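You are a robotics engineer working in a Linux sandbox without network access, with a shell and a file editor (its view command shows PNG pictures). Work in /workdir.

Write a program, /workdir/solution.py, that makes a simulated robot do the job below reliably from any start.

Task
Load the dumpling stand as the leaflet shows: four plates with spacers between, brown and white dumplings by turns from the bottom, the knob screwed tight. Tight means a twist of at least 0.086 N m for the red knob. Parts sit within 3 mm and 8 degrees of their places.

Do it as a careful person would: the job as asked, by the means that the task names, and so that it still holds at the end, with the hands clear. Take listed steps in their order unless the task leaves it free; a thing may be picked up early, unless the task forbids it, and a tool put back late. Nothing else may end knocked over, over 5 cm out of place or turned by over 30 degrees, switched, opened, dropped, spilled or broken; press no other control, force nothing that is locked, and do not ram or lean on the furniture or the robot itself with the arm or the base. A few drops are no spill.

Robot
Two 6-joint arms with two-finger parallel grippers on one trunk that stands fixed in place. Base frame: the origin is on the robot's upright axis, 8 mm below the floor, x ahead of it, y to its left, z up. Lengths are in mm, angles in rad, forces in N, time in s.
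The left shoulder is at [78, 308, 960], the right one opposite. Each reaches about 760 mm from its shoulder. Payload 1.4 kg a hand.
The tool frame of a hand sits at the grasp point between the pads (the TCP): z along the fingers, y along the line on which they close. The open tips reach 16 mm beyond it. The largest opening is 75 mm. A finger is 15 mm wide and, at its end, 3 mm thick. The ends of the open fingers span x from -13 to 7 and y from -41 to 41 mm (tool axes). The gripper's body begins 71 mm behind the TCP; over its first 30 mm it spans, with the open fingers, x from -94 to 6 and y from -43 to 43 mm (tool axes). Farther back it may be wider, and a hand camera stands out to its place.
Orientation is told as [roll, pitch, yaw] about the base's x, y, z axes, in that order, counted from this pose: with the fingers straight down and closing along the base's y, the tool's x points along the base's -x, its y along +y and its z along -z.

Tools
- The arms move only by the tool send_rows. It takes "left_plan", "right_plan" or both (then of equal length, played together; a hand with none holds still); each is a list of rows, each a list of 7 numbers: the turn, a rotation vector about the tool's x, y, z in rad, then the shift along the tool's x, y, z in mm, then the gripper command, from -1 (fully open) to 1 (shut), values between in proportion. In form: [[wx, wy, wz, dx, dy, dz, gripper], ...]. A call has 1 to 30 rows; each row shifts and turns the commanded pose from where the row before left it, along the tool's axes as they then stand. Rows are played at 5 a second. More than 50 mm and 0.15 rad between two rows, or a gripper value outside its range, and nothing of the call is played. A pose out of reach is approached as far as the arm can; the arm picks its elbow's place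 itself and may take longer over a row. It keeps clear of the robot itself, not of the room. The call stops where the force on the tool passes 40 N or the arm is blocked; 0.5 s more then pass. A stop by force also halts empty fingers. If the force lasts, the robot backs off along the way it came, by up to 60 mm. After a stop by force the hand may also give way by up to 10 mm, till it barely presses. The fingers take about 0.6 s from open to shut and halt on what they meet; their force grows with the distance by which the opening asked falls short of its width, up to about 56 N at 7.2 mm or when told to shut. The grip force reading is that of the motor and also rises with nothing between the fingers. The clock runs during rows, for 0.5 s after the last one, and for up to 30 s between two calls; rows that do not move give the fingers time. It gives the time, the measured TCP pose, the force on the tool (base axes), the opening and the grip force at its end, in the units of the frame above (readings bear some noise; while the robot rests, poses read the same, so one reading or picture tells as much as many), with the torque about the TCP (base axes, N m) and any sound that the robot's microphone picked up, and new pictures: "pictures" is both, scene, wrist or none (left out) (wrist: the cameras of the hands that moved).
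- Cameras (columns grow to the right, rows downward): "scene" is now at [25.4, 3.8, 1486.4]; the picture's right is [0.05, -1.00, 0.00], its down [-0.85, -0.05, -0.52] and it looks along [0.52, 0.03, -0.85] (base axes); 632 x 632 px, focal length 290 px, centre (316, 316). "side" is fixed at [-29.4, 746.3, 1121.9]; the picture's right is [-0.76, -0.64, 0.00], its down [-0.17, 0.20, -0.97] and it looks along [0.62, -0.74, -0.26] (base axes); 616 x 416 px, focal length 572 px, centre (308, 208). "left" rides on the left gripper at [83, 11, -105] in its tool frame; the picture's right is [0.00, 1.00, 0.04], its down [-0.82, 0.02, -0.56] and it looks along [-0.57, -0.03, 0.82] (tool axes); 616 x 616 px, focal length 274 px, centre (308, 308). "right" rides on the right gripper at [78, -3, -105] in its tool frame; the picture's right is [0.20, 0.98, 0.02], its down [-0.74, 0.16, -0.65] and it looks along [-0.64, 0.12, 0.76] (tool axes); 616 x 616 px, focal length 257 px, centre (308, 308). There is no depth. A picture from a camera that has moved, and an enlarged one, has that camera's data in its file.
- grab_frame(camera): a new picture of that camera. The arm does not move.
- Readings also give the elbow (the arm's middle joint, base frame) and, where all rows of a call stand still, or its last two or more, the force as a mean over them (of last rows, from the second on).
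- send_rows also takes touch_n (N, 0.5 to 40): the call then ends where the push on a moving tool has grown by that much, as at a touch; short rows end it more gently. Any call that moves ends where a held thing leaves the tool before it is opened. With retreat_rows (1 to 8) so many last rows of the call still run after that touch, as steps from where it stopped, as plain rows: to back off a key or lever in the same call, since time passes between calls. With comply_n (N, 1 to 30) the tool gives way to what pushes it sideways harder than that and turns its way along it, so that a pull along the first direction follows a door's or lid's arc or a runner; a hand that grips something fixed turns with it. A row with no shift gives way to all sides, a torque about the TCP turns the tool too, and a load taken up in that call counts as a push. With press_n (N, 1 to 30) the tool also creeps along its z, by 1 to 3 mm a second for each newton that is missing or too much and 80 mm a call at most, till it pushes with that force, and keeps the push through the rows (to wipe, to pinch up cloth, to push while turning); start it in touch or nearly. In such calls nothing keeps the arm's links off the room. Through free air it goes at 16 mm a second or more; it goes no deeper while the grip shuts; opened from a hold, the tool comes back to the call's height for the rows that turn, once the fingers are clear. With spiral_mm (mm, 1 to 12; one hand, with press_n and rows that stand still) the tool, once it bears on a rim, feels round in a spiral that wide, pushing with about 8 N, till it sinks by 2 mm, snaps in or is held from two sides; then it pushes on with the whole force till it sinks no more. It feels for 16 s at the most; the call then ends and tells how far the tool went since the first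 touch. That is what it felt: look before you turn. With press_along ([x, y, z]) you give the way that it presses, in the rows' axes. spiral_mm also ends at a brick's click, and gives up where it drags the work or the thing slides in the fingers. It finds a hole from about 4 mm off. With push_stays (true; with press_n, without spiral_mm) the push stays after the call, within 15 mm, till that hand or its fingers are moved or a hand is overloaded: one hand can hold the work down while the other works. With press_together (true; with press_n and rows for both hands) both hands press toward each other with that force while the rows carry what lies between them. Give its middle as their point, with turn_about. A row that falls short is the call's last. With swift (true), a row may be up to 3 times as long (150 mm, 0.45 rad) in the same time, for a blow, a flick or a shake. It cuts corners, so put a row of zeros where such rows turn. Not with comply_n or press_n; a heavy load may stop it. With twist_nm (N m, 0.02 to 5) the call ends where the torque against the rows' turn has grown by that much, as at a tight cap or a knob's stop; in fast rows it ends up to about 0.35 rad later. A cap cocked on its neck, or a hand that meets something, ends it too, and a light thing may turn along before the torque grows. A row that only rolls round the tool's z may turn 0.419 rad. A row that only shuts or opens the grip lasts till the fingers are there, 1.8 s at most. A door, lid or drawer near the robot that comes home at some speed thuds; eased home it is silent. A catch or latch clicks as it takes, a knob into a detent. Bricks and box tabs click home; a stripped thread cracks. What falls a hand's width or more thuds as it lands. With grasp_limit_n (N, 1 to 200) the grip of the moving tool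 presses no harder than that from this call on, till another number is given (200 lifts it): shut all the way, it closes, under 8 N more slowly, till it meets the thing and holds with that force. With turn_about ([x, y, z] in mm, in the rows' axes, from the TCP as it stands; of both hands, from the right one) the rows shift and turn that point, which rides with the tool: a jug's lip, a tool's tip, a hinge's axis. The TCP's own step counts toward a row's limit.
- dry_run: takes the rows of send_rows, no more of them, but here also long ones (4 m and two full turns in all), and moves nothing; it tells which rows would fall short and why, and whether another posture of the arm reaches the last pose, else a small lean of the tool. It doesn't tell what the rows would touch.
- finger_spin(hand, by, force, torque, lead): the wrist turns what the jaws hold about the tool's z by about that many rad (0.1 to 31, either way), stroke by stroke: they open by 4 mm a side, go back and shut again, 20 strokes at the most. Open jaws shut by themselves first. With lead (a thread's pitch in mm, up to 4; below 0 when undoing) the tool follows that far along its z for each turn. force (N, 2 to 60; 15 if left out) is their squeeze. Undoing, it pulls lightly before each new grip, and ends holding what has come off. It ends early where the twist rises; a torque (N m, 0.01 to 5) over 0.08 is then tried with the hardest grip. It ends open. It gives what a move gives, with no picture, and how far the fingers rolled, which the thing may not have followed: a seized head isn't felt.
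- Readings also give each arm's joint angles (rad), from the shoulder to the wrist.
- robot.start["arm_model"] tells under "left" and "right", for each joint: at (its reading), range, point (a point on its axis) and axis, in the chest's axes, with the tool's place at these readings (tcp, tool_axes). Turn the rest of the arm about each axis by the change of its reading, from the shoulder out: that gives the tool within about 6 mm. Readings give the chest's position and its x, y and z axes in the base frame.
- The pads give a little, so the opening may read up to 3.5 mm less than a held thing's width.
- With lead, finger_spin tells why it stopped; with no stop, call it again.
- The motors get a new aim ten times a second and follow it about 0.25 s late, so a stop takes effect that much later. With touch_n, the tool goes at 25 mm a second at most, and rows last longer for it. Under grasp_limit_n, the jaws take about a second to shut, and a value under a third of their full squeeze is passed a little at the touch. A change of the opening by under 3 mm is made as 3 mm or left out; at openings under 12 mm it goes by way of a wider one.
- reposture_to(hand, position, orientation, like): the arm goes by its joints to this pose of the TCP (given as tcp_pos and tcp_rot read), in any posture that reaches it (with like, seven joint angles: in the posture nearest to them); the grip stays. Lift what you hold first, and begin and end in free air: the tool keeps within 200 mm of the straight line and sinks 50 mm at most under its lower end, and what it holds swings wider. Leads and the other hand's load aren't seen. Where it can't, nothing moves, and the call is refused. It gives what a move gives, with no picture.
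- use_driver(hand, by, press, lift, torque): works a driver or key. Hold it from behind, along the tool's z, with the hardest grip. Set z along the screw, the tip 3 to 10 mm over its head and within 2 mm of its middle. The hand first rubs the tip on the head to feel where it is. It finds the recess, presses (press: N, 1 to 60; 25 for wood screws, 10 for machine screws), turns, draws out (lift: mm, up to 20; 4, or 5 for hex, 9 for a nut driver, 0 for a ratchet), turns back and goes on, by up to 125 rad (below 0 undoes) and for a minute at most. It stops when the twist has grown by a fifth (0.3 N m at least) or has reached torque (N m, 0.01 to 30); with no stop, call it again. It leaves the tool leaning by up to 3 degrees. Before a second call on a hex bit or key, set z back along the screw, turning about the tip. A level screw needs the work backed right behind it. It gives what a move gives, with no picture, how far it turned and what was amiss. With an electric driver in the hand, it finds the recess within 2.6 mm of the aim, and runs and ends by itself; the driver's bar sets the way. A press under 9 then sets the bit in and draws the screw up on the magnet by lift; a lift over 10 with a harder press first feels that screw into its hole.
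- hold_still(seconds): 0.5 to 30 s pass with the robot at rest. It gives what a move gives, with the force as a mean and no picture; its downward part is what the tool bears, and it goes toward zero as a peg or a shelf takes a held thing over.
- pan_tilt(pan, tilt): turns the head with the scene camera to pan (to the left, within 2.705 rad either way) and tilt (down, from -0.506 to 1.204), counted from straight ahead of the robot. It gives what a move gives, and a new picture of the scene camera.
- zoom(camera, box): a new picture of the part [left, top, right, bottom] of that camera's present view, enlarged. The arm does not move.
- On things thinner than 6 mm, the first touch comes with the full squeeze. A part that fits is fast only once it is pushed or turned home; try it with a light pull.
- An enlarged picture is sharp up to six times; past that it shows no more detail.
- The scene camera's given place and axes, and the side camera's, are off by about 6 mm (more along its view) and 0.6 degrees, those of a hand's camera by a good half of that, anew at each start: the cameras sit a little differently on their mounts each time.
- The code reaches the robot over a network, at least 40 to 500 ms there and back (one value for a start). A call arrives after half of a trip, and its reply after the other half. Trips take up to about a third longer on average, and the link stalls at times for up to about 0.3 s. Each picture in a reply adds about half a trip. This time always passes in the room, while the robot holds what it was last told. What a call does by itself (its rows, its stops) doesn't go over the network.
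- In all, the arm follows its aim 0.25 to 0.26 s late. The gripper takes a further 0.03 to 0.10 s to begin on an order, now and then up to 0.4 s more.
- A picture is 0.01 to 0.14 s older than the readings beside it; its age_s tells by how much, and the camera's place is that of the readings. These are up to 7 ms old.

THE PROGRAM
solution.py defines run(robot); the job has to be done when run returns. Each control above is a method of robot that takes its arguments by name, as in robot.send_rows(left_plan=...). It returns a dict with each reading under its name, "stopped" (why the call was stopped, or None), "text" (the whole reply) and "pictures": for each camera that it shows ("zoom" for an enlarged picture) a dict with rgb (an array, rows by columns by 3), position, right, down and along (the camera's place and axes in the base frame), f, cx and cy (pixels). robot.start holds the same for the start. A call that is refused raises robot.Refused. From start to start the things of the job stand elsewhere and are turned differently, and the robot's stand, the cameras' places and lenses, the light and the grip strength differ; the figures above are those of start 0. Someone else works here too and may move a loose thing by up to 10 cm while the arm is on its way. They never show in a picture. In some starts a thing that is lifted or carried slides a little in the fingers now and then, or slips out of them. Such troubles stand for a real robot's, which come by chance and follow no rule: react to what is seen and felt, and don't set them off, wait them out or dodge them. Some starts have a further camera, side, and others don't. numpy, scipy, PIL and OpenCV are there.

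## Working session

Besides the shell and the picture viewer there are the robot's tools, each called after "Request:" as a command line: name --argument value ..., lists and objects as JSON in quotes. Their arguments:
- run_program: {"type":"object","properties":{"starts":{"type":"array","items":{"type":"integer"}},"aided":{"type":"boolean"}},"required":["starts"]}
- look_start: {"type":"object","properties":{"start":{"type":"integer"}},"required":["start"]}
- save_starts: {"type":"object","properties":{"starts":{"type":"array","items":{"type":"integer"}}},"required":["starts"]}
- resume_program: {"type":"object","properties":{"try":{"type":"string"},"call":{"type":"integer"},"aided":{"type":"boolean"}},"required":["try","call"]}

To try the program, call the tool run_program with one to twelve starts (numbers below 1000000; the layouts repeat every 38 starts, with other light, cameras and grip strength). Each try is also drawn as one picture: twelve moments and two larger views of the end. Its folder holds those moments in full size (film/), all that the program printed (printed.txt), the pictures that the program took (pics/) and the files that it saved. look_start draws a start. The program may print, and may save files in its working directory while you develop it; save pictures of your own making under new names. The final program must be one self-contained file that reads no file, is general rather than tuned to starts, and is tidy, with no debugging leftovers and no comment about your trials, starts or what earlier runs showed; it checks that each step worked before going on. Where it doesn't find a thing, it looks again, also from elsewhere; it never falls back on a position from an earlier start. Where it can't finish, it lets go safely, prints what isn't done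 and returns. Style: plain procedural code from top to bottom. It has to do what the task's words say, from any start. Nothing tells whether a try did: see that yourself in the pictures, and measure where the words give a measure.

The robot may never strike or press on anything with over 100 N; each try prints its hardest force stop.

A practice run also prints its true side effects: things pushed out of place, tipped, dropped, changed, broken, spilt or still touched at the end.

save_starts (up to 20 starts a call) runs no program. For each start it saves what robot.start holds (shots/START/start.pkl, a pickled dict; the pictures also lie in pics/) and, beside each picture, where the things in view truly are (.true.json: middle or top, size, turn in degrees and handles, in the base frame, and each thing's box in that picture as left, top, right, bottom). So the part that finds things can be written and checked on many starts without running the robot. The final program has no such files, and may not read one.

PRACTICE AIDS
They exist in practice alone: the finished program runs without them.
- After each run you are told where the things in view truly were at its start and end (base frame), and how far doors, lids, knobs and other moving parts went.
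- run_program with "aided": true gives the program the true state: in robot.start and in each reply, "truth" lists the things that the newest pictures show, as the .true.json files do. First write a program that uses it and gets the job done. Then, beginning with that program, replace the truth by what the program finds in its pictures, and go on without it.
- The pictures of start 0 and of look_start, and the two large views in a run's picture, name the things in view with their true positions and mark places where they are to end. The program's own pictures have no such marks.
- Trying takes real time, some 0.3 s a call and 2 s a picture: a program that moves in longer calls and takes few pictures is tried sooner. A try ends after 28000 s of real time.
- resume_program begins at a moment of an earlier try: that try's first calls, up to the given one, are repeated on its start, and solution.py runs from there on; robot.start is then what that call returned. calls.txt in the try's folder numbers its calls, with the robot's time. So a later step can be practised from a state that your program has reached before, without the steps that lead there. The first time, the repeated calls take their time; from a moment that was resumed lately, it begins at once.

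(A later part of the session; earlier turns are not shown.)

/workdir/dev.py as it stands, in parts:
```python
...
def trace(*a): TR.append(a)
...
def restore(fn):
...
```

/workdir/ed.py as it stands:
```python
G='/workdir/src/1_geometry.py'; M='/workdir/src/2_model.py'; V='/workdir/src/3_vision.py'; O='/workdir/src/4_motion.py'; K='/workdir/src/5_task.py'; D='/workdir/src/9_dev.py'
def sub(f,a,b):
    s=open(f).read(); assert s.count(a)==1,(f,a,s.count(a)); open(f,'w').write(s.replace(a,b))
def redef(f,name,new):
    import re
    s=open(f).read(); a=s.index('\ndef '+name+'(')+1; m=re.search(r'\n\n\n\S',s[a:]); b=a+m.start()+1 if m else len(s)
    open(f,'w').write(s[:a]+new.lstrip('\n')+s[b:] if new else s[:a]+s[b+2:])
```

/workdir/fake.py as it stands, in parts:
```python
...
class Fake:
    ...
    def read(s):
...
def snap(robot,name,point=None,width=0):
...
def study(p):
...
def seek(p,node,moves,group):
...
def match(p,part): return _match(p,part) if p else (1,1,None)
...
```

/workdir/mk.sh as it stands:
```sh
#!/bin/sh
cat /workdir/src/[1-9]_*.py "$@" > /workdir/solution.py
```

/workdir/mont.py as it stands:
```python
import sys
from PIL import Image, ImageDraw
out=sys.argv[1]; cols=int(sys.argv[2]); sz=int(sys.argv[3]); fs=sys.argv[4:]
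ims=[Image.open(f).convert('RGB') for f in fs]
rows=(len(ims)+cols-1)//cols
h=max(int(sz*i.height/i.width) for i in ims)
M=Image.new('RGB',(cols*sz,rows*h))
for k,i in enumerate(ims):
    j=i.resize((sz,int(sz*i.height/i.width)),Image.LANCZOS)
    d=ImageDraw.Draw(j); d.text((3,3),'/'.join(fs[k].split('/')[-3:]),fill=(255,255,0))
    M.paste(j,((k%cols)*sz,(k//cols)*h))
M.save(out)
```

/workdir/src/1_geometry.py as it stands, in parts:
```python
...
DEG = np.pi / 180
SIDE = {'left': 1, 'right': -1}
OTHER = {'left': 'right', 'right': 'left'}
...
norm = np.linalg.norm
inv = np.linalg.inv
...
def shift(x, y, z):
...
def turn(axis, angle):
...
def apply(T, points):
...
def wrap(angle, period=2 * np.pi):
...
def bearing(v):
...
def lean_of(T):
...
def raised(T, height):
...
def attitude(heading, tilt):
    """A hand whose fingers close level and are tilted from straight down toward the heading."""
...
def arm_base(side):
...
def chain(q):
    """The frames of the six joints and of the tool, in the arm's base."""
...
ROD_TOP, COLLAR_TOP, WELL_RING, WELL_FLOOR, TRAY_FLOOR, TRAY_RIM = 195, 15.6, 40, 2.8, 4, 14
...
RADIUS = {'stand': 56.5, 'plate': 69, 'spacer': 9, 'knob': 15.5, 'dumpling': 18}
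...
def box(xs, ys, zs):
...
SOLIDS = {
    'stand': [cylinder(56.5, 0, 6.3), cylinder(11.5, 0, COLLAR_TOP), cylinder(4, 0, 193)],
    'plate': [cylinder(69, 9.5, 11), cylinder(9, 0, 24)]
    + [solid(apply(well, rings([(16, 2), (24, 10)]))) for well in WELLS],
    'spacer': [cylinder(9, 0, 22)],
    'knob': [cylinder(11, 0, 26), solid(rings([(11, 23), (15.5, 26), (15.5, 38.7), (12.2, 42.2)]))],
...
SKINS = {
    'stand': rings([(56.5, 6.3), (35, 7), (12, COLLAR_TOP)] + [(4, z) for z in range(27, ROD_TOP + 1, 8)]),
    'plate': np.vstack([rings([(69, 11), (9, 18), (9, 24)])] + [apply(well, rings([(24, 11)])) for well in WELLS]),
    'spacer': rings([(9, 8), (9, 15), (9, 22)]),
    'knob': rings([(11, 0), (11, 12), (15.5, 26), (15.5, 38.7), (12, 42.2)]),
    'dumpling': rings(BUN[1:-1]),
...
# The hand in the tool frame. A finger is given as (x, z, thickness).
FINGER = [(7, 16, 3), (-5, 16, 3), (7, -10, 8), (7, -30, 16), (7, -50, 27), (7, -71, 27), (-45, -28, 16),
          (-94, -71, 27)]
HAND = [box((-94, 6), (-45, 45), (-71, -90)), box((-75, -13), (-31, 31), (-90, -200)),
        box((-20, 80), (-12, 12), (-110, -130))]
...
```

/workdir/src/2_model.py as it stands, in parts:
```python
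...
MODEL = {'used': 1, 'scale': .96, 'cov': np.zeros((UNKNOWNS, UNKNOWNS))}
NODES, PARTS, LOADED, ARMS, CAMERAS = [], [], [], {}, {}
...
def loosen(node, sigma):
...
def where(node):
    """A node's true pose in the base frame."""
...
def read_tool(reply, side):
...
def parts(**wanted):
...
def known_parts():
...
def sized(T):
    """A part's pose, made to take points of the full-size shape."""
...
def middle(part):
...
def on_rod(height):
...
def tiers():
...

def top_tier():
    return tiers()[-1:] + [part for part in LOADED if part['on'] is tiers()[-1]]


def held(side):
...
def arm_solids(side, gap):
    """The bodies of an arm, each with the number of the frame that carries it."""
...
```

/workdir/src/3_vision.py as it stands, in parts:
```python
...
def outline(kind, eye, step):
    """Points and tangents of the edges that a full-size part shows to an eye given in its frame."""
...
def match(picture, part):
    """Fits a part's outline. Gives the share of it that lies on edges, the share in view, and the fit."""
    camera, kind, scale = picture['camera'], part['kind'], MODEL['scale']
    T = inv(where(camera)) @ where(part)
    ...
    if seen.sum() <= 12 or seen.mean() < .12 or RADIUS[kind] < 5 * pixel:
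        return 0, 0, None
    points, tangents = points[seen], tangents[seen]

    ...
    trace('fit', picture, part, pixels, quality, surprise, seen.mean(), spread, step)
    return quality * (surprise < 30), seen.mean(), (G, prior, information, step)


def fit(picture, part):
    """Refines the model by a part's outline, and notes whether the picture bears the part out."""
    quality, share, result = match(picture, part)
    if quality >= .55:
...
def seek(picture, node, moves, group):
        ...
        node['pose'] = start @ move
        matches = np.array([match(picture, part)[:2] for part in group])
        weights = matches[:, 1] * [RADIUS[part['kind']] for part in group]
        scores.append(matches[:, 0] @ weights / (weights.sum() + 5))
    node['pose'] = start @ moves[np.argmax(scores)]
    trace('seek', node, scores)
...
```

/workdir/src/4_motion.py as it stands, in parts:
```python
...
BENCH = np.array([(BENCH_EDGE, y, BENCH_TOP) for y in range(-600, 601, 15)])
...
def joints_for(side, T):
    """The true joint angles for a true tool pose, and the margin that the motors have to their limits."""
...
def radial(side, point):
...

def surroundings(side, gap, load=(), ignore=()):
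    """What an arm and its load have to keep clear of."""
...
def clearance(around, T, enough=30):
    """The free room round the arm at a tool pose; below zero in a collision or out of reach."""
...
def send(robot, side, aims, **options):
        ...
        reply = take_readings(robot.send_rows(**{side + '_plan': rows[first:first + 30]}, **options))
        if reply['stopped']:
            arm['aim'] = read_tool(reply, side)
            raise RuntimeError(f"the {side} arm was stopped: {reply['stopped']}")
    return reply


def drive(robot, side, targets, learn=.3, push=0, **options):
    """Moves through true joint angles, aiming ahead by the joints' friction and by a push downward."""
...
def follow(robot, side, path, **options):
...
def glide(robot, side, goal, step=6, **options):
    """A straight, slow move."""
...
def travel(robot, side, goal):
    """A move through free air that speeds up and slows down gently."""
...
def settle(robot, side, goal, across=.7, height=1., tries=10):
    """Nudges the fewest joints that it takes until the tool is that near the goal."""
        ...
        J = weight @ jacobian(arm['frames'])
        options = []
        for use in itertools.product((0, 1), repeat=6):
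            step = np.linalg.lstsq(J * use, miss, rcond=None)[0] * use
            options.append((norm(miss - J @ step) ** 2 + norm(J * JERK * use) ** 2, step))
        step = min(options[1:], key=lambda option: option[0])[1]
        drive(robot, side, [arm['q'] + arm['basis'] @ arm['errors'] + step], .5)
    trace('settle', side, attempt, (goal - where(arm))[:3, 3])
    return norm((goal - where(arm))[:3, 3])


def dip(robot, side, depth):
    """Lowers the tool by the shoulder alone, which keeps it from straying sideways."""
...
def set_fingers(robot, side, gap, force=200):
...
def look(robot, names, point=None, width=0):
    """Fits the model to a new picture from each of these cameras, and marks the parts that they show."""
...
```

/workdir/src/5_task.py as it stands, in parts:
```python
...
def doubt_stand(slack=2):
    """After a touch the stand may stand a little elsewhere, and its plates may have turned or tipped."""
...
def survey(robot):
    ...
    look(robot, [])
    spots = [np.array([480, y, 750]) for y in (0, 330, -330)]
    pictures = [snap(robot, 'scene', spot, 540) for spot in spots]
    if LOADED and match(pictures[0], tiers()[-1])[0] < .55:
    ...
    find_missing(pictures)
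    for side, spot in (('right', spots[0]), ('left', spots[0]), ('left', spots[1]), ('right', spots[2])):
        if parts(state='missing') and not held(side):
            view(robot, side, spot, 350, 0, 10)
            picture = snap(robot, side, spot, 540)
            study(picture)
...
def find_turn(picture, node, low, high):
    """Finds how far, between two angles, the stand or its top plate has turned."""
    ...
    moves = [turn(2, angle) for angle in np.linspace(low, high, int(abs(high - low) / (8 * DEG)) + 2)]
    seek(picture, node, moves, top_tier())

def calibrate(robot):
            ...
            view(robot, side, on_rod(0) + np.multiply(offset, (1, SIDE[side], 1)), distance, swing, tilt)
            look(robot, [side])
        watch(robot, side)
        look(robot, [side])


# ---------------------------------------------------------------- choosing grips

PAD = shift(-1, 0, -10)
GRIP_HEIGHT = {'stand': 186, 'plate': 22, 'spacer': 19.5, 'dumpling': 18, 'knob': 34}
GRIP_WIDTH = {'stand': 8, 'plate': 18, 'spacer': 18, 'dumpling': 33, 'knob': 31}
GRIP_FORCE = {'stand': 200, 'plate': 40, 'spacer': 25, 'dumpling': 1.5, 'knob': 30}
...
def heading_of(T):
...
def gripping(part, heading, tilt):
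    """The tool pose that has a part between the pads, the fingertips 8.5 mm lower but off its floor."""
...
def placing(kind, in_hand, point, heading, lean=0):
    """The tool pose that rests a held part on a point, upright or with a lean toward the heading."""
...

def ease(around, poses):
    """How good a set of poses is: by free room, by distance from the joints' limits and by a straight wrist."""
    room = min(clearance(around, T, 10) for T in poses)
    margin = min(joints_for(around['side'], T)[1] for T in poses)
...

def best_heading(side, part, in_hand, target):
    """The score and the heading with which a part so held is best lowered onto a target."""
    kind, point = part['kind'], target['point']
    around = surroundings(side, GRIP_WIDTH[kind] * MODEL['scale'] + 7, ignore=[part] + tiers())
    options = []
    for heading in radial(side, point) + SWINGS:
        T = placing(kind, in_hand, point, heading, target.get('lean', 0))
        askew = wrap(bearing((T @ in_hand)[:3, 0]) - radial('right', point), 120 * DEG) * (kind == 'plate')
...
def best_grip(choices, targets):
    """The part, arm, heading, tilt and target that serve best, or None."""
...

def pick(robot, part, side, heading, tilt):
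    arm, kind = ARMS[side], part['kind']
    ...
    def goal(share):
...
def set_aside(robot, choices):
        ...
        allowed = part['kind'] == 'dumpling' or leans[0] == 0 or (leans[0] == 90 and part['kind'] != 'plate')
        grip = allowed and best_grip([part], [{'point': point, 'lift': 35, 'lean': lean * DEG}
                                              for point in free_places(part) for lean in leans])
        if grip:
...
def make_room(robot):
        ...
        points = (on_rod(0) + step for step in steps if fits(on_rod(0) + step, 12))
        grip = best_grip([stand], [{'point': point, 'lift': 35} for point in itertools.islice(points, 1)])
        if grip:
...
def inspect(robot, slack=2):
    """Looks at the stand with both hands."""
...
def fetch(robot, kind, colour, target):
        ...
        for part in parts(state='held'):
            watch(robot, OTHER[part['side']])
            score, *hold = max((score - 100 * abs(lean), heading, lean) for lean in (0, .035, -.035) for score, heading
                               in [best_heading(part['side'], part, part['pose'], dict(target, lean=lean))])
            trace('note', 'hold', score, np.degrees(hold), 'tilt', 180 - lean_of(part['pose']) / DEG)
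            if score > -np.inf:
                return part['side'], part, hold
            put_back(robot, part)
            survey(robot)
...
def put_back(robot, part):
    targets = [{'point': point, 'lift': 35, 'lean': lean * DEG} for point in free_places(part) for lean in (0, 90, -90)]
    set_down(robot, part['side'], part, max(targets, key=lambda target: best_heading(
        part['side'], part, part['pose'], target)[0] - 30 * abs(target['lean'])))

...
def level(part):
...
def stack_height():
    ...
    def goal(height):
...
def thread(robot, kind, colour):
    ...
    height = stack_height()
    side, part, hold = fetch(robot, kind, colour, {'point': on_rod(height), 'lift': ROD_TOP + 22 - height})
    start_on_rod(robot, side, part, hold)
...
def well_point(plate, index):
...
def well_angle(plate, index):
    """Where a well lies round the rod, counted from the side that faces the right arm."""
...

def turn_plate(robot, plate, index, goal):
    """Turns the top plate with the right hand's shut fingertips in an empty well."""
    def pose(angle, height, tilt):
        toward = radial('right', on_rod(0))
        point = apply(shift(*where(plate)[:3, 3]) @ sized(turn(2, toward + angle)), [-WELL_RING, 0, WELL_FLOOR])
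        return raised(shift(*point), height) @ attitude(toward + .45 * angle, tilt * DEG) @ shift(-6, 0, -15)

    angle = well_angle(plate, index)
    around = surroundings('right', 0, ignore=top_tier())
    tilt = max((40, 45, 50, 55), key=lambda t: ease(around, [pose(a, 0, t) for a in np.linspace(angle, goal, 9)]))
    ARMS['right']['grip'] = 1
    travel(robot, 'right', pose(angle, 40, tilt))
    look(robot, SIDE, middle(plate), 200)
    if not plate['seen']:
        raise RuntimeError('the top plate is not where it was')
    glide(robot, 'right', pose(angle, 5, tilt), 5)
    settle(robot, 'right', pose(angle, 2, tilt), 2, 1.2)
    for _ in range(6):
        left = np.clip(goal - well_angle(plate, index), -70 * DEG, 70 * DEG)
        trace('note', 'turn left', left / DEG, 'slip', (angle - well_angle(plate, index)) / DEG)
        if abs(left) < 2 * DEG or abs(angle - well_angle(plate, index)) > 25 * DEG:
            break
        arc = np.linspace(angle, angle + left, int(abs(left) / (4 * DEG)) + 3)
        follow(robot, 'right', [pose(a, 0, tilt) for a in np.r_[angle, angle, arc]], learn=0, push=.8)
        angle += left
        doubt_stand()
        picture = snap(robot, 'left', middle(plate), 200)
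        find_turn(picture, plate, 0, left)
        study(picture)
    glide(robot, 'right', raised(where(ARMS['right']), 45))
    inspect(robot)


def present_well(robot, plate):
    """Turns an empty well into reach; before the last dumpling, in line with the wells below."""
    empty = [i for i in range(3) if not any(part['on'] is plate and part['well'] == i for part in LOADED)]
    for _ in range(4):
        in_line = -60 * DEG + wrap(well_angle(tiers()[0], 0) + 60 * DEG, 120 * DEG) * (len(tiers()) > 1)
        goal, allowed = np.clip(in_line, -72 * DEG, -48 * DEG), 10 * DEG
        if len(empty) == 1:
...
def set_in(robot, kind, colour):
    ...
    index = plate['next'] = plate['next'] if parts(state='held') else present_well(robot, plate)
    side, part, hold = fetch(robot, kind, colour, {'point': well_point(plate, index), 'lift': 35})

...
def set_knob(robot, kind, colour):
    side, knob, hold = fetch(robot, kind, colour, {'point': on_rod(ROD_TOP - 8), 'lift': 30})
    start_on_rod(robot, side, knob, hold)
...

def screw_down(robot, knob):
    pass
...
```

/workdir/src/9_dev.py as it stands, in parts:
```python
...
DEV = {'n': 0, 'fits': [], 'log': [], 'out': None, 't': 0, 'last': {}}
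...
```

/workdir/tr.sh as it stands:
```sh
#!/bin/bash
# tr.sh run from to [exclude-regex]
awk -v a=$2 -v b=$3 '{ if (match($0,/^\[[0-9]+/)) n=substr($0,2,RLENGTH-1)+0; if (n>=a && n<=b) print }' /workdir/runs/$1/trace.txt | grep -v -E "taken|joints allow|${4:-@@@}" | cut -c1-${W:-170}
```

View /workdir/pics/m.png

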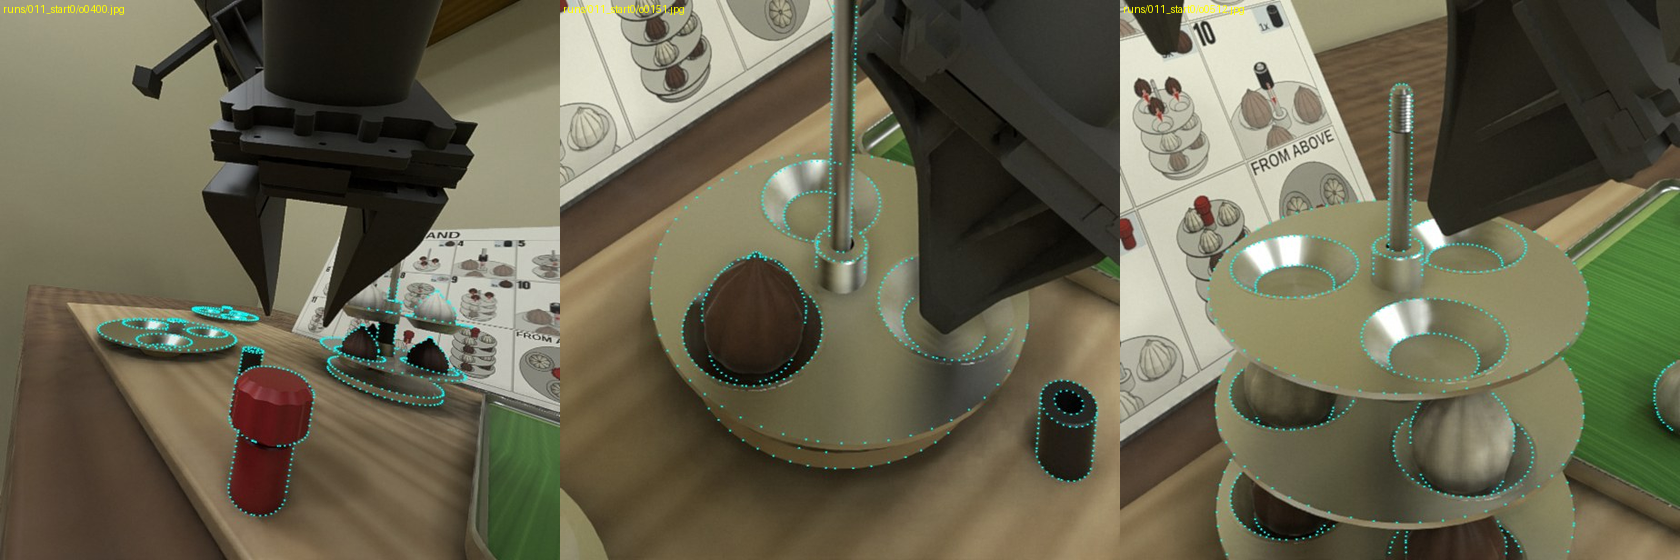

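```bash
cd /workdir && cp -r src src_v2 && cat > /tmp/e.py <<'E'
from ed import *
sub(G,"""FINGER = [(7, 16, 3), (-5, 16, 3), (7, -10, 8), (7, -30, 16), (7, -50, 27), (7, -71, 27), (-45, -28, 16),
          (-94, -71, 27)]
HAND = [box((-94, 6), (-45, 45), (-71, -90)),""","""FINGER = [(7, 16, 3), (-5, 16, 3), (7, -50, 27), (7, -65, 27), (-91, -50, 25), (-93, -65, 27)]
HAND = [box((-93, 6), (-45, 45), (-65, -90)),""")
redef(O,'surroundings','''
def surroundings(side, gap, load=(), ignore=(), other_at=None):
    """What an arm and its load have to keep clear of, with the other hand where it is or at the given poses."""
    other = ARMS[OTHER[side]]
    skip = list(ignore) + held(side) + LOADED * (MODEL['stand']['state'] == 'held')
    points = [BENCH, apply(where(MODEL['board']), MODEL['tray'])]
    points += [apply(sized(where(part)), SKINS[part['kind']]) for part in known_parts()
               if not any(part is one for one in skip)]
    postures = [other['frames']] if other_at is None else [chain(joints_for(OTHER[side], T)[0]) for T in other_at]
    for frames, (joint, body) in itertools.product(postures, arm_solids(OTHER[side], other['gap'])):
        corners = body['corners'] + 15 * np.sign(body['corners'] - body['centre'])
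        points.append(apply(where(other['on']) @ frames[joint], (2 * corners + corners[:, None]).reshape(-1, 3) / 3))
    bodies = [(joint, np.eye(4), body) for joint, body in arm_solids(side, gap)]
    bodies += [(6, sized(part['pose']), body) for part in load for body in SOLIDS[part['kind']]]
    return {'side': side, 'points': cKDTree(np.vstack(points)), 'bodies': bodies, 'floor': where(MODEL['board'])[2, 3]}
''')
sub(O,"""        if reply['stopped']:
            arm['aim'] = read_tool(reply, side)
            raise RuntimeError(f"the {side} arm was stopped: {reply['stopped']}")
""","""        if reply['stopped']:
            arm['aim'] = read_tool(reply, side)
            raise RuntimeError(f"the {side} arm was stopped: {reply['stopped']}")
        if 'out of reach' in reply['text']:
            arm['aim'] = arm_base(side) @ chain(arm['q'] + arm['sag'])[6]
            raise RuntimeError(f'the {side} arm fell short of its aim')
""")
redef(K,'view','''
def view(robot, side, point, distance, swing, tilt, other_at=()):
    """Brings an empty hand's camera to about that view of a point, clear of where the other hand is and will be."""
    around = surroundings(side, 75, other_at=[where(ARMS[OTHER[side]]), *other_at])
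    options = []
    for far, aside, lean in itertools.product((0, 40, 80, 120, -40), (0, -12, 12, -24, 24), (0, -10, 10, 20)):
        T = (shift(*point) @ attitude(radial(side, point) - SIDE[side] * (swing + aside) * DEG, (tilt + lean) * DEG)
             @ shift(.34 * (distance + far) - 83, 0, 105 - .94 * (distance + far)))
        options.append((3 * clearance(around, T, 45) - abs(far) / 4 - abs(aside) - abs(lean), T))
    ARMS[side]['grip'] = -1
    travel(robot, side, max(options, key=lambda option: option[0])[1])
''')
redef(K,'watch','''
def watch(robot, side, other_at=()):
    view(robot, side, on_rod(120), 350, 30, 42, other_at)
''')
sub(K,"ignore=[part] + tiers())\n    options = []","ignore=[part] + tiers(), other_at=[])\n    options = []")
sub(K,"""    look(robot, [side])
    if not (part['seen'] or LOADED and kind == 'stand' and tiers()[-1]['seen']):
        raise RuntimeError(f'the {kind} is not where it was')
    glide(robot, side, goal(.45))
    settle(robot, side, goal(.45), 2, 3)
    glide(robot, side, raised(goal(0), 3), 4)
    look(robot, [side])
""","""    if not behold(robot, side, part):
        raise RuntimeError(f'the {kind} is not where it was')
    glide(robot, side, goal(.45))
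    settle(robot, side, goal(.45), 2, 3)
    glide(robot, side, raised(goal(0), 3), 4)
    behold(robot, side, part)
""")
sub(K,"def pick(robot,",'''def behold(robot, side, part):
    """Whether a part shows where it should: to a hand's camera or, if something is in the way, to the others."""
    look(robot, [side])
    if not part['seen']:
        look(robot, [OTHER[side], 'scene'], middle(part), 300)
    return part['seen'] or any(other['seen'] for other in LOADED if other['on'] is part)


def pick(robot,''')
sub(K,"""            watch(robot, OTHER[part['side']])
            score, *hold = max((score - 100 * abs(lean), heading, lean) for lean in (0, .035, -.035) for score, heading
                               in [best_heading(part['side'], part, part['pose'], dict(target, lean=lean))])
            trace('note', 'hold', score, np.degrees(hold), 'tilt', 180 - lean_of(part['pose']) / DEG)
            if score > -np.inf:
                return part['side'], part, hold
""","""            options = []
            for lean in target['lean'] + np.array([0, .03, -.03]):
                score, heading = best_heading(part['side'], part, part['pose'], dict(target, lean=lean))
                options.append((score - 100 * abs(lean), heading, lean))
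            score, *hold = max(options)
            trace('note', 'hold', score, np.degrees(hold), 'tilt', 180 - lean_of(part['pose']) / DEG)
            if score > -np.inf:
                T = placing(kind, part['pose'], target['point'], *hold)
                watch(robot, OTHER[part['side']], [raised(T, up) for up in np.linspace(0, target['lift'] + 20, 4)])
                return part['side'], part, hold
""")
s=open(K).read().replace("target.get('lean', 0)","target['lean']"); open(K,'w').write(s)
sub(K,"def best_heading(",'''def spot(point, lift=35, lean=0):
    """A target: the point on which a part is to rest, from how high it comes down, and how it leans."""
    return {'point': point, 'lift': lift, 'lean': lean * DEG}


def best_heading(''')
sub(K,"""best_grip([part], [{'point': point, 'lift': 35, 'lean': lean * DEG}
                                              for point in free_places(part) for lean in leans])""","""best_grip([part], [spot(point, lean=lean) for point in free_places(part) for lean in leans])""")
sub(K,"[{'point': point, 'lift': 35} for point in itertools.islice(points, 1)]","[spot(point) for point in itertools.islice(points, 1)]")
sub(K,"[{'point': point, 'lift': 35, 'lean': lean * DEG} for point in free_places(part) for lean in (0, 90, -90)]","[spot(point, lean=lean) for point in free_places(part) for lean in (0, 90, -90)]")
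sub(K,"{'point': on_rod(height), 'lift': ROD_TOP + 22 - height}","spot(on_rod(height), ROD_TOP + 22 - height, -1)")
sub(K,"{'point': well_point(plate, index), 'lift': 35}","spot(well_point(plate, index))")
sub(K,"{'point': on_rod(ROD_TOP - 8), 'lift': 30}","spot(on_rod(ROD_TOP - 8))")
sub(K,"""    spots = [np.array([480, y, 750]) for y in (0, 330, -330)]
    pictures = [snap(robot, 'scene', spot, 540) for spot in spots]""","""    regions = [np.array([480, y, 750]) for y in (0, 330, -330)]
    pictures = [snap(robot, 'scene', region, 540) for region in regions]""")
sub(K,"""    for side, spot in (('right', spots[0]), ('left', spots[0]), ('left', spots[1]), ('right', spots[2])):
        if parts(state='missing') and not held(side):
            view(robot, side, spot, 350, 0, 10)
            picture = snap(robot, side, spot, 540)""","""    for side, region in (('right', regions[0]), ('left', regions[0]), ('left', regions[1]), ('right', regions[2])):
        if parts(state='missing') and not held(side):
            view(robot, side, region, 350, 0, 10)
            picture = snap(robot, side, region, 540)""")
redef(K,'turn_plate','''
def turn_plate(robot, plate, index, goal):
    """Turns the top plate with the right hand's shut fingertips in an empty well."""
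    def pose(angle, height, tilt, swing):
        toward = radial('right', on_rod(0))
        point = apply(shift(*where(plate)[:3, 3]) @ sized(turn(2, toward + angle)), [-WELL_RING - 5, 0, WELL_FLOOR])
        return raised(shift(*point), height) @ attitude(toward + swing * angle, tilt * DEG) @ shift(-6, 0, -15)

    angle = well_angle(plate, index)
    sweep = np.linspace(angle, goal, 9)
    around = surroundings('right', 0, ignore=LOADED, other_at=[])
    hold = max(itertools.product(range(40, 56, 3), (.2, .4, .6, .8)),
               key=lambda hold: ease(around, [pose(a, 2, *hold) for a in sweep], 14))
    watch(robot, 'left', [pose(a, height, *hold) for a in sweep[::2] for height in (0, 50)])
    ARMS['right']['grip'] = 1
    travel(robot, 'right', pose(angle, 40, *hold))
    look(robot, SIDE, middle(plate), 200)
    if not plate['seen']:
        raise RuntimeError('the top plate is not where it was')
    glide(robot, 'right', pose(angle, 5, *hold), 5)
    settle(robot, 'right', pose(angle, 2, *hold), 2, 1.2)
    trace('note', 'drag', hold, min(clearance(around, pose(a, 2, *hold)) for a in sweep))
    for _ in range(6):
        left = np.clip(goal - well_angle(plate, index), -70 * DEG, 70 * DEG)
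        trace('note', 'turn left', left / DEG, 'slip', (angle - well_angle(plate, index)) / DEG)
        if abs(left) < 2 * DEG or abs(angle - well_angle(plate, index)) > 25 * DEG:
            break
        arc = np.linspace(angle, angle + left, int(abs(left) / (4 * DEG)) + 3)
        follow(robot, 'right', [pose(a, 0, *hold) for a in np.r_[angle, angle, arc]], learn=0, push=.8)
        angle += left
        doubt_stand()
        picture = snap(robot, 'left', middle(plate), 200)
        find_turn(picture, plate, 0, left)
        study(picture)
    glide(robot, 'right', raised(where(ARMS['right']), 45))
    inspect(robot)
    if not plate['seen']:
        raise RuntimeError('the top plate did not turn as it should')
''')
redef(K,'screw_down','''
def plan_strokes(knob):
    """The arm, the tilt and the run of headings that turn the knob farthest clockwise in one stroke."""
    options = []
    for side, tilt in itertools.product(SIDE, np.arange(50, 76, 5) * DEG):
        around = surroundings(side, 60, ignore=[knob, MODEL['stand']], other_at=[])
        headings = radial(side, on_rod(0)) + np.arange(65, -66, -5) * DEG
        poses = [gripping(knob, heading, tilt) for heading in headings]
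        free = [clearance(around, T) > 8 and joints_for(side, T)[1] > .15 for T in poses]
        for usable, group in itertools.groupby(zip(free, headings), key=lambda pair: pair[0]):
            stroke = [heading for _, heading in group]
            options.append((usable * len(stroke) - tilt, side, tilt, stroke))
    return max(options)[1:]


def turn_knob(robot, side, knob, angle, **options):
    """Turns the gripped knob about its axis. Gives the angle by which the stand turned along."""
    axis, start = shift(*middle(knob)), where(ARMS[side])
    before = bearing(where(tiers()[-1])[:3, 0])
    steps = np.linspace(0, angle, int(abs(angle) / (5 * DEG)) + 3)
    follow(robot, side, [axis @ turn(2, a) @ inv(axis) @ start for a in steps], learn=0, **options)
    doubt_stand()
    loosen(MODEL['stand'], [0, 0, 0, .01, .01, 0])
    loosen(knob, [.2, .2, .5, .005, .005, 0])
    picture = snap(robot, OTHER[side], on_rod(130), 280)
    find_turn(picture, MODEL['stand'], 0, angle)
    study(picture)
    along = wrap(bearing(where(tiers()[-1])[:3, 0]) - before)
    trace('note', 'knob turned', angle / DEG, 'along', along / DEG, 'level', level(knob), 'lean', lean_of(where(MODEL['stand'])) / DEG, 'M', DEV['last'][side + '_moment'])
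    return along


def grip_knob(robot, side, knob, heading, tilt):
    """Opens the fingers round the knob, swings them to a heading and shuts them."""
    set_fingers(robot, side, 60)
    swing = np.linspace(heading + wrap(heading_of(where(ARMS[side])) - heading), heading, 22)
    follow(robot, side, [gripping(knob, h, tilt) for h in swing])
    doubt_stand()
    look(robot, SIDE, on_rod(130), 280)
    if not knob['seen']:
        raise RuntimeError('the knob is no longer on the rod')
    settle(robot, side, gripping(knob, heading, tilt), .9, 1.5)
    if not abs(set_fingers(robot, side, 0, GRIP_FORCE['knob']) / MODEL['scale'] - GRIP_WIDTH['knob']) < 5:
        raise RuntimeError('the fingers did not get hold of the knob')


def screw_down(robot, knob):
    side, tilt, stroke = plan_strokes(knob)
    trace('note', 'strokes', side, tilt / DEG, np.degrees(stroke)[[0, -1]])
    watch(robot, OTHER[side], [gripping(knob, heading, tilt) for heading in stroke[::2]])
    travel(robot, side, raised(gripping(knob, stroke[0], tilt), 35))
    glide(robot, side, gripping(knob, stroke[0], tilt))
    for n in range(40):
        grip_knob(robot, side, knob, stroke[0], tilt)
        trace('step', 20, n)
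        if abs(turn_knob(robot, side, knob, stroke[-1] - stroke[0], push=2)) > 8 * DEG:
            break
''')
sub(K,"def ease(around, poses):","def ease(around, poses, enough=10):")
sub(K,"room = min(clearance(around, T, 10) for T in poses)","room = min(clearance(around, T, enough) for T in poses)")
E
python3 /tmp/e.py 2>&1 || PYTHONPATH=. python3 /tmp/e.py; echo "RESUME='/workdir/runs/011_start16/c0667.pkl'" > /tmp/x.py; ./mk.sh /tmp/x.py; cat fake.py | head -80
cat > t9.py <<'E'
from dev import *
for fn in ('runs/011_start16/c0667.pkl','runs/011_start11/c0644.pkl','runs/011_start19/c0650.pkl'):
    restore(fn); s,t,h=plan_strokes(LOADED[-1]); print(s,t/DEG,np.degrees(h)[[0,-1]],level(LOADED[-1]))
E
python3 t9.py
```

```text
# kinematic stand-in for the robot, to shake out programming errors without a run
import sys,os,pickle,glob,time
st=sys.argv[1]
for f in sorted(glob.glob('/workdir/src/[1-9]_*.py')): exec(compile(open(f).read(),f,'exec'))
L=pickle.load(open(f'/workdir/runs/008_start{st}/log.pkl','rb'))
os.makedirs(f'/tmp/fake{st}',exist_ok=True); os.chdir(f'/tmp/fake{st}')
Z=[r for t,c,r in L if t=='zoom']; Z=[Z[1],Z[2],Z[0]]
class Fake:
    Refused=KeyError; start=L[0][2]; aim={h:read_tool(L[0][2],h) for h in SIDE}; gap={h:75 for h in SIDE}; t=0
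    def read(s):
        r={'stopped':None,'text':'','time_s':s.t}
        for h in SIDE:
            T=s.aim[h]; q=solve(inv(arm_base(h))@T)[0]; k=SIDE[h]
            r.update({h+'_tcp_pos':T[:3,3],h+'_tcp_rot':Rotation.from_matrix((T@DOWN)[:3,:3]).as_euler('xyz'),h+'_joint angles':[-k*q[0],q[1],0,q[2],q[3],k*q[4]+np.pi/2,-k*q[5]],h+'_finger_gap':s.gap[h],h+'_moment':[0,0,0],h+'_ft_force':[0,0,0]})
        return r
    def pan_tilt(s,**k): return dict(s.read(),pictures=[r for t,c,r in L if t=='scene'][0]['pictures'])
    def zoom(s,**k): return Z.pop(0)
    def grab_frame(s,camera): return s.start
    def send_rows(s,**k):
        for h in SIDE:
            for row in k.get(h+'_plan',[]):
                assert norm(row[:3])<=.15 and norm(row[3:6])<=50 and abs(row[6])<=1
                s.aim[h]=s.aim[h]@motion(row[3:6]+row[:3]); s.t+=.2
                near=[GRIP_WIDTH[p['kind']]*MODEL['scale'] for p in known_parts() if p['kind'] in GRIP_WIDTH and (p['on'] is ARMS[h] or norm(apply(sized(where(p)),[0,0,GRIP_HEIGHT[p['kind']]])-(where(ARMS[h])@inv(PAD))[:3,3])<12)]
                s.gap[h]=max([37.5*(1-row[6])]+near)
        s.t+=.8
        return s.read()
FRICTION=FRICTION*1e-3
_snap,_study,_seek,_match,_ft=snap,study,seek,match,find_tray
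def snap(robot,name,point=None,width=0):
    if Z: return _snap(robot,name,point,width)
    DEV['pics']=DEV.get('pics',0)+1
def study(p):
    if p: return _study(p)
    for p in PARTS: p['seen']=True
def seek(p,node,moves,group):
    if node['state']=='placed': node['pose']=node['pose']@moves[-1]
def match(p,part): return _match(p,part) if p else (1,1,None)
def find_tray(p):
    if p[0]: _ft(p)
t0=time.time(); run(Fake()); print(st,'calls',DEV['n'],'pics',DEV.get('pics'),'sim',round(DEV['t']),'cpu',round(time.time()-t0))
left 50.0 [ 36.21 -93.79] 186.36859036179544
right 59.99999999999999 [ 87.66 -42.34] 185.7914383132927
left 50.0 [ 36.13 -93.87] 186.32324035986176
```

Request:
resume_program --try "011_start16" --call 667 --aided true

```text
start 16: the program ran to its end; ended at 1086 s after 13 calls; force stops 0; side effects: stand knob is still touched; picture: runs/013_start16/film.png
truly, at the start (base frame, mm): stand foot middle [454.0, 82.0, 847.0], turned -93.0 degrees; steamer plate middle [492.0, 269.0, 763.0], turned -126.0 degrees; brown dumpling middle [502.0, -232.0, 773.0], turned -100.0 degrees; brown dumpling middle [439.0, -239.0, 773.0], turned -38.0 degrees; brown dumpling middle [387.0, -261.0, 773.0], turned 142.0 degrees; black spacer middle [339.0, 166.0, 762.0], turned 102.0 degrees; steamer plate middle [483.0, 425.0, 763.0], turned 151.0 degrees; white dumpling middle [496.0, -108.0, 773.0], turned -107.0 degrees; white dumpling middle [443.0, -108.0, 773.0], turned -49.0 degrees; white dumpling middle [382.0, -125.0, 773.0], turned -95.0 degrees; black spacer middle [357.0, 108.0, 762.0], turned 54.0 degrees; steamer plate middle [328.0, 271.0, 763.0], turned -161.0 degrees; brown dumpling middle [526.0, -168.0, 773.0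], turned -115.0 degrees; brown dumpling middle [456.0, -184.0, 773.0], turned -65.0 degrees; brown dumpling middle [369.0, -183.0, 773.0], turned -26.0 degrees; black spacer middle [366.0, 49.0, 762.0], turned 54.0 degrees
truly, at the end (base frame, mm): stand foot middle [455.0, 82.0, 847.0], turned -93.0 degrees; steamer plate middle [455.0, 82.0, 780.0], turned 132.0 degrees; brown dumpling middle [463.0, 44.0, 790.0], turned -59.0 degrees; brown dumpling middle [484.0, 109.0, 790.0], turned -132.0 degrees; brown dumpling middle [463.0, 44.0, 880.0], turned -168.0 degrees; black spacer middle [455.0, 83.0, 848.0], turned 70.0 degrees; steamer plate middle [455.0, 82.0, 826.0], turned 9.0 degrees; white dumpling middle [418.0, 95.0, 835.0], turned -96.0 degrees; white dumpling middle [418.0, 94.0, 926.0], turned -68.0 degrees; white dumpling middle [463.0, 43.0, 835.0], turned -87.0 degrees; black spacer middle [455.0, 83.0, 803.0], turned 35.0 degrees; steamer plate middle [455.0, 82.0, 871.0], turned 131.0 degrees; brown dumpling middle [484.0, 107.0, 881.0], turned 136.0 degrees; brown dumpling middle [417.0, 94.0, 790.0], turned -45.0 degrees; brown dumpling middle [418.0, 94.0, 880.0], turned -22.0 degrees; black spacer middle [455.0, 83.0, 894.0], turned 0.0 degrees
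```

```bash
cd /workdir; W=150 ./tr.sh 013_start16 667 2000 "  drive|TRUTH (steamer|brown|white|black)|seek|STEP|settle" | awk 'NF>6 || /END|Error/' | head -120
```

```text
[667 1058s] NOTE strokes left 50.00 [ 36.21 -93.79]
[673 1074s] look left grip_knob<screw_down s=0.979 6 
[674 1074s] look right grip_knob<screw_down s=0.980 17 
[680 1086s] look right turn_knob<screw_down s=0.980 17 pl3:0.75/10(-1.7 1.8 0.5|0.2 -4.1) sp19:0.92/8(0.2 -0.6 0.0|0.1 -0.1)
[680 1086s] NOTE knob turned -130.00 along -118.11 level 186.61 lean 0.30 M [-0.06, 0.15, 0.02]
[680 1086s] END 20 cpu 2.48
```

```bash
cd /workdir && cat > /tmp/e.py <<'E'
from ed import *
sub(K,"""        if abs(turn_knob(robot, side, knob, stroke[-1] - stroke[0], push=2)) > 8 * DEG:
            break
""","""        pieces = 5 if level(knob) < stack_height() + 4 else 2
        for _ in range(pieces):
            if abs(turn_knob(robot, side, knob, (stroke[-1] - stroke[0]) / pieces, push=2)) > 5 * DEG:
                return
""")
E
PYTHONPATH=. python3 /tmp/e.py; ./mk.sh /tmp/x.py
```

```text
(no output)
```

Request:
resume_program --try "011_start16" --call 667 --aided true

```text
start 16: the program ran to its end; ended at 1083 s after 12 calls; force stops 0; side effects: stand knob is still touched; picture: runs/014_start16/film.png
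truly, at the start (base frame, mm): stand foot middle [454.0, 82.0, 847.0], turned -93.0 degrees; steamer plate middle [492.0, 269.0, 763.0], turned -126.0 degrees; brown dumpling middle [502.0, -232.0, 773.0], turned -100.0 degrees; brown dumpling middle [439.0, -239.0, 773.0], turned -38.0 degrees; brown dumpling middle [387.0, -261.0, 773.0], turned 142.0 degrees; black spacer middle [339.0, 166.0, 762.0], turned 102.0 degrees; steamer plate middle [483.0, 425.0, 763.0], turned 151.0 degrees; white dumpling middle [496.0, -108.0, 773.0], turned -107.0 degrees; white dumpling middle [443.0, -108.0, 773.0], turned -49.0 degrees; white dumpling middle [382.0, -125.0, 773.0], turned -95.0 degrees; black spacer middle [357.0, 108.0, 762.0], turned 54.0 degrees; steamer plate middle [328.0, 271.0, 763.0], turned -161.0 degrees; brown dumpling middle [526.0, -168.0, 773.0], turned -115.0 degrees; brown dumpling middle [456.0, -184.0, 773.0], turned -65.0 degrees; brown dumpling middle [369.0, -183.0, 773.0], turned -26.0 degrees; black spacer middle [366.0, 49.0, 762.0], turned 54.0 degrees
truly, at the end (base frame, mm): stand foot middle [454.0, 82.0, 847.0], turned -93.0 degrees; steamer plate middle [455.0, 82.0, 780.0], turned 132.0 degrees; brown dumpling middle [463.0, 44.0, 790.0], turned -59.0 degrees; brown dumpling middle [484.0, 109.0, 790.0], turned -132.0 degrees; brown dumpling middle [462.0, 44.0, 880.0], turned -168.0 degrees; black spacer middle [455.0, 83.0, 848.0], turned 70.0 degrees; steamer plate middle [455.0, 82.0, 826.0], turned 9.0 degrees; white dumpling middle [418.0, 95.0, 835.0], turned -96.0 degrees; white dumpling middle [417.0, 94.0, 926.0], turned -68.0 degrees; white dumpling middle [463.0, 43.0, 835.0], turned -87.0 degrees; black spacer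 middle [454.0, 83.0, 803.0], turned 35.0 degrees; steamer plate middle [455.0, 82.0, 871.0], turned 131.0 degrees; brown dumpling middle [484.0, 107.0, 881.0], turned 136.0 degrees; brown dumpling middle [417.0, 94.0, 790.0], turned -45.0 degrees; brown dumpling middle [418.0, 94.0, 880.0], turned -22.0 degrees; black spacer middle [455.0, 83.0, 894.0], turned 0.0 degrees
```

```bash
cd /workdir; W=120 ./tr.sh 014_start16 667 2000 "  drive|TRUTH (steamer|brown|white|black)|seek|settle|look" | head -150
```

```text
[667 1058s] STEP 20 screw []
[667 1058s] NOTE strokes left 50.00 [ 36.21 -93.79]
[677 1079s] STEP 20 0 []
[678 1083s] TRUTH stand foot (454.0, 82.0, 847.0, 0, -93.0)
[679 1083s] NOTE knob turned -65.00 along -18.24 level 187.06 lean 0.56 M [0.1, 0.1, 0.05]
[679 1083s] END 20 cpu 1.59
```

```bash
cd /workdir && W=220 ./tr.sh 014_start16 667 2000 "TRUTH (brown|white|black)"; python3 mont.py pics/m.png 3 560 runs/014_start16/o0673.jpg runs/014_start16/o0674.jpg runs/014_start16/o0679.jpg
```

```text
[667 1058s] STEP 20 screw []
[667 1058s] NOTE strokes left 50.00 [ 36.21 -93.79]
[668 1060s]   drive right 8 [-1  1  1 -1  1  1] [-1.4  1.  -2.1  1.   8.6  1.9] F [0.5, 0.7, 1.3] gap 74.50
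[669 1066s]   drive left 22 [ 1  1  1 -1  1  1] [ 3.4 11.4 -8.  11.8  1.   2.7] F [-0.3, -0.3, 0.9] gap 75.00
[670 1068s]   drive left 7 [-1  1  1 -1  1  1] [4.9 2.2 3.3 5.1 0.2 2.5] F [-1.0, -0.3, 1.0] gap 75.00
[672 1074s]   drive left 22 [ 1  1 -1  1  1 -1] [-0.1  0.2 -3.3 -2.1  0.3  0.8] F [-1.1, 1.3, -0.9] gap 59.90
[673 1074s] look left grip_knob<screw_down s=0.979 6 
[674 1074s] look right grip_knob<screw_down s=0.979 17 
[675 1076s]   drive left 1 [-1  0  0 -1  0  1] [-2.7  0.   0.   8.2 -0.   4. ] F [1.3, -0.2, 0.6] gap 59.90
[676 1077s]   drive left 1 [0 0 0 1 0 1] [-0.   0.  -0.   0.8 -0.  -8.2] F [1.2, -1.3, 0.1] gap 59.90
[676 1077s]  settle grip_knob<screw_down left 2 [-0.04 -0.57  0.5 ]
[677 1079s] STEP 20 0 []
[678 1083s] TRUTH stand foot (454.0, 82.0, 847.0, 0, -93.0)
[678 1083s]   drive left 16 [ 1 -1  1 -1 -1  1] [ 1.4 -0.6 -2.8  4.1  6.6 -0.4] F [0.6, -1.8, -0.2] gap 28.60
[679 1083s] seek st4 [0.74 0.7  0.71 0.74 0.69 0.67 0.47 0.57 0.59 0.5 ]
[679 1083s] look right turn_knob<screw_down s=0.980 17 pl3:0.38/4 pl2:0.33/2 pl1:0.25/3 wh12:0.28/2 br5:0.04/0 wh15:0.14/4 br6:0.45/37(2.5 14.3 0.5|0.6 13.7) wh14:0.50/3 br7:1.00/11(-4.8 0.5 -0.1|0.4 6.1) wh13:0.33/2 br9
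[679 1083s] NOTE knob turned -65.00 along -18.24 level 187.06 lean 0.56 M [0.1, 0.1, 0.05]
[679 1083s] END 20 cpu 1.59
```

View /workdir/pics/m.png

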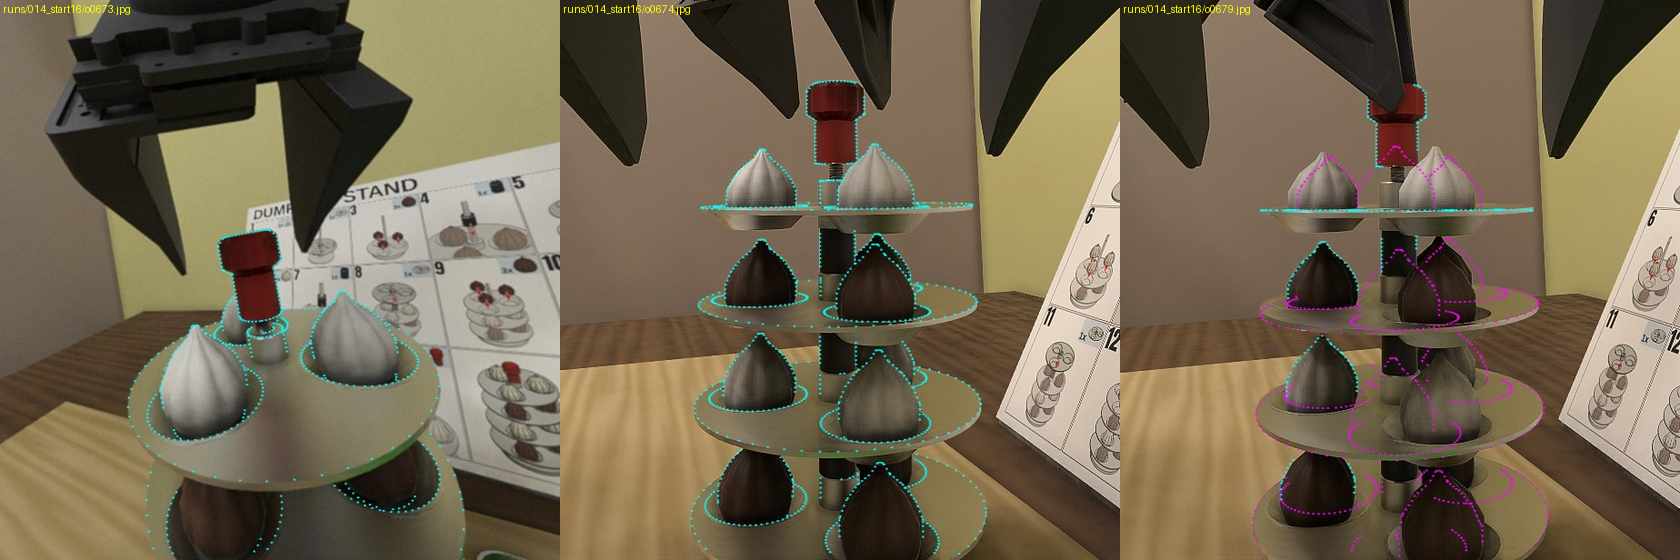

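```bash
cd /workdir && cat > /tmp/e.py <<'E'
from ed import *
sub(V,"""    return quality * (surprise < 30), seen.mean(), (G, prior, information, step)""","""    return quality * (surprise < 30), seen.mean(), surprise, (G, prior, information, step)""")
sub(V,"        return 0, 0, None","        return 0, 0, 0, None")
sub(V,'''"""Fits a part's outline. Gives the share of it that lies on edges, the share in view, and the fit."""''','''"""Fits a part's outline. Gives the shares of it on edges and in view, how far it had to move, and the fit."""''')
sub(V,"quality, share, result = match(picture, part)","quality, share, _, result = match(picture, part)")
sub(V,"""        matches = np.array([match(picture, part)[:2] for part in group])
        weights = matches[:, 1] * [RADIUS[part['kind']] for part in group]
        scores.append(matches[:, 0] @ weights / (weights.sum() + 5))
""","""        quality, share, surprise = np.array([match(picture, part)[:3] for part in group]).T
        weights = share * [RADIUS[part['kind']] for part in group]
        scores.append(quality * np.exp(-surprise / 60) @ weights / (weights.sum() + 5))
""")
sub(K,"    seek(picture, node, moves, top_tier())","    seek(picture, node, moves, top_tiers(2 if node is MODEL['stand'] else 1))")
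redef(M,'top_tier','''
def top_tiers(count):
    return [part for plate in tiers()[-count:] for part in LOADED if part is plate or part['on'] is plate]
''')
sub(K,"view(robot, side, on_rod(120), 350, 30, 42, other_at)","view(robot, side, on_rod(110 + 10 * len(tiers())), 350, 30, 42, other_at)")
sub(K,"(0, 40, 80, 120, -40), (0, -12, 12, -24, 24), (0, -10, 10, 20)","(0, 40, 80, 120, 160, -40), (0, -12, 12, -24, 24), (0, -10, 10, 20)")
sub(K,"3 * clearance(around, T, 45) - abs(far) / 4 - abs(aside) - abs(lean)","3 * clearance(around, T, 30) - abs(far) / 4 - abs(aside) - lean ** 2 / 10")
sub('fake.py',"(1,1,None)","(1,1,0,None)")
E
PYTHONPATH=. python3 /tmp/e.py; grep -n "top_tier" src/*; ./mk.sh /tmp/x.py
cat > t9.py <<'E'
from dev import *
def travel(robot,side,T):
    e=(T@CAMERAS[side]['pose'])[:3,3]-on_rod(165); print('  ',side,'dist',norm(e).round(),'elev',np.degrees(np.arcsin(e[2]/norm(e))).round(),'swing',np.degrees(wrap(heading_of(T)-radial(side,on_rod(0)))).round(),joints_for(side,T))
for fn in ('runs/011_start16/c0667.pkl','runs/011_start11/c0644.pkl','runs/011_start19/c0650.pkl'):
    restore(fn); s,t,h=plan_strokes(LOADED[-1]); print(s,t/DEG,np.degrees(h)[[0,-1]],level(LOADED[-1]))
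    watch(None,OTHER[s],[gripping(LOADED[-1],x,t) for x in h[::2]])
    watch(None,OTHER[s])
E
sed -i 's/^from dev import \*/exec(open("dev.py").read())/' t9.py; python3 t9.py
```

```text
src/2_model.py:159:def top_tiers(count):
src/5_task.py:69:    seek(picture, node, moves, top_tiers(2 if node is MODEL['stand'] else 1))
left 50.0 [ 36.21 -93.79] 186.36859036179544
   right dist 386.0 elev 17.0 swing 30.0 (array([ 0.17,  0.01,  1.83,  0.81,  0.79, -0.9 ]), np.float64(0.7162509712828857))
   right dist 343.0 elev 27.0 swing 30.0 (array([ 0.39,  0.2 ,  1.48,  0.97,  0.55, -0.75]), np.float64(0.5518421901905894))
right 59.99999999999999 [ 87.66 -42.34] 185.7914383132927
   left dist 422.0 elev 26.0 swing -30.0 (array([-0.23,  0.27,  1.28,  1.14, -0.59,  0.84]), np.float64(0.43764863126901754))
   left dist 343.0 elev 26.0 swing -30.0 (array([-0.38,  0.4 ,  1.27,  0.94, -0.53,  0.69]), np.float64(0.5575268587176647))
left 50.0 [ 36.13 -93.87] 186.32324035986176
   right dist 381.0 elev 18.0 swing 30.0 (array([ 0.11,  0.11,  1.79,  0.71,  0.77, -0.86]), np.float64(0.7411614461697577))
   right dist 339.0 elev 28.0 swing 30.0 (array([ 0.31,  0.3 ,  1.42,  0.92,  0.54, -0.74]), np.float64(0.5774247019143914))
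```

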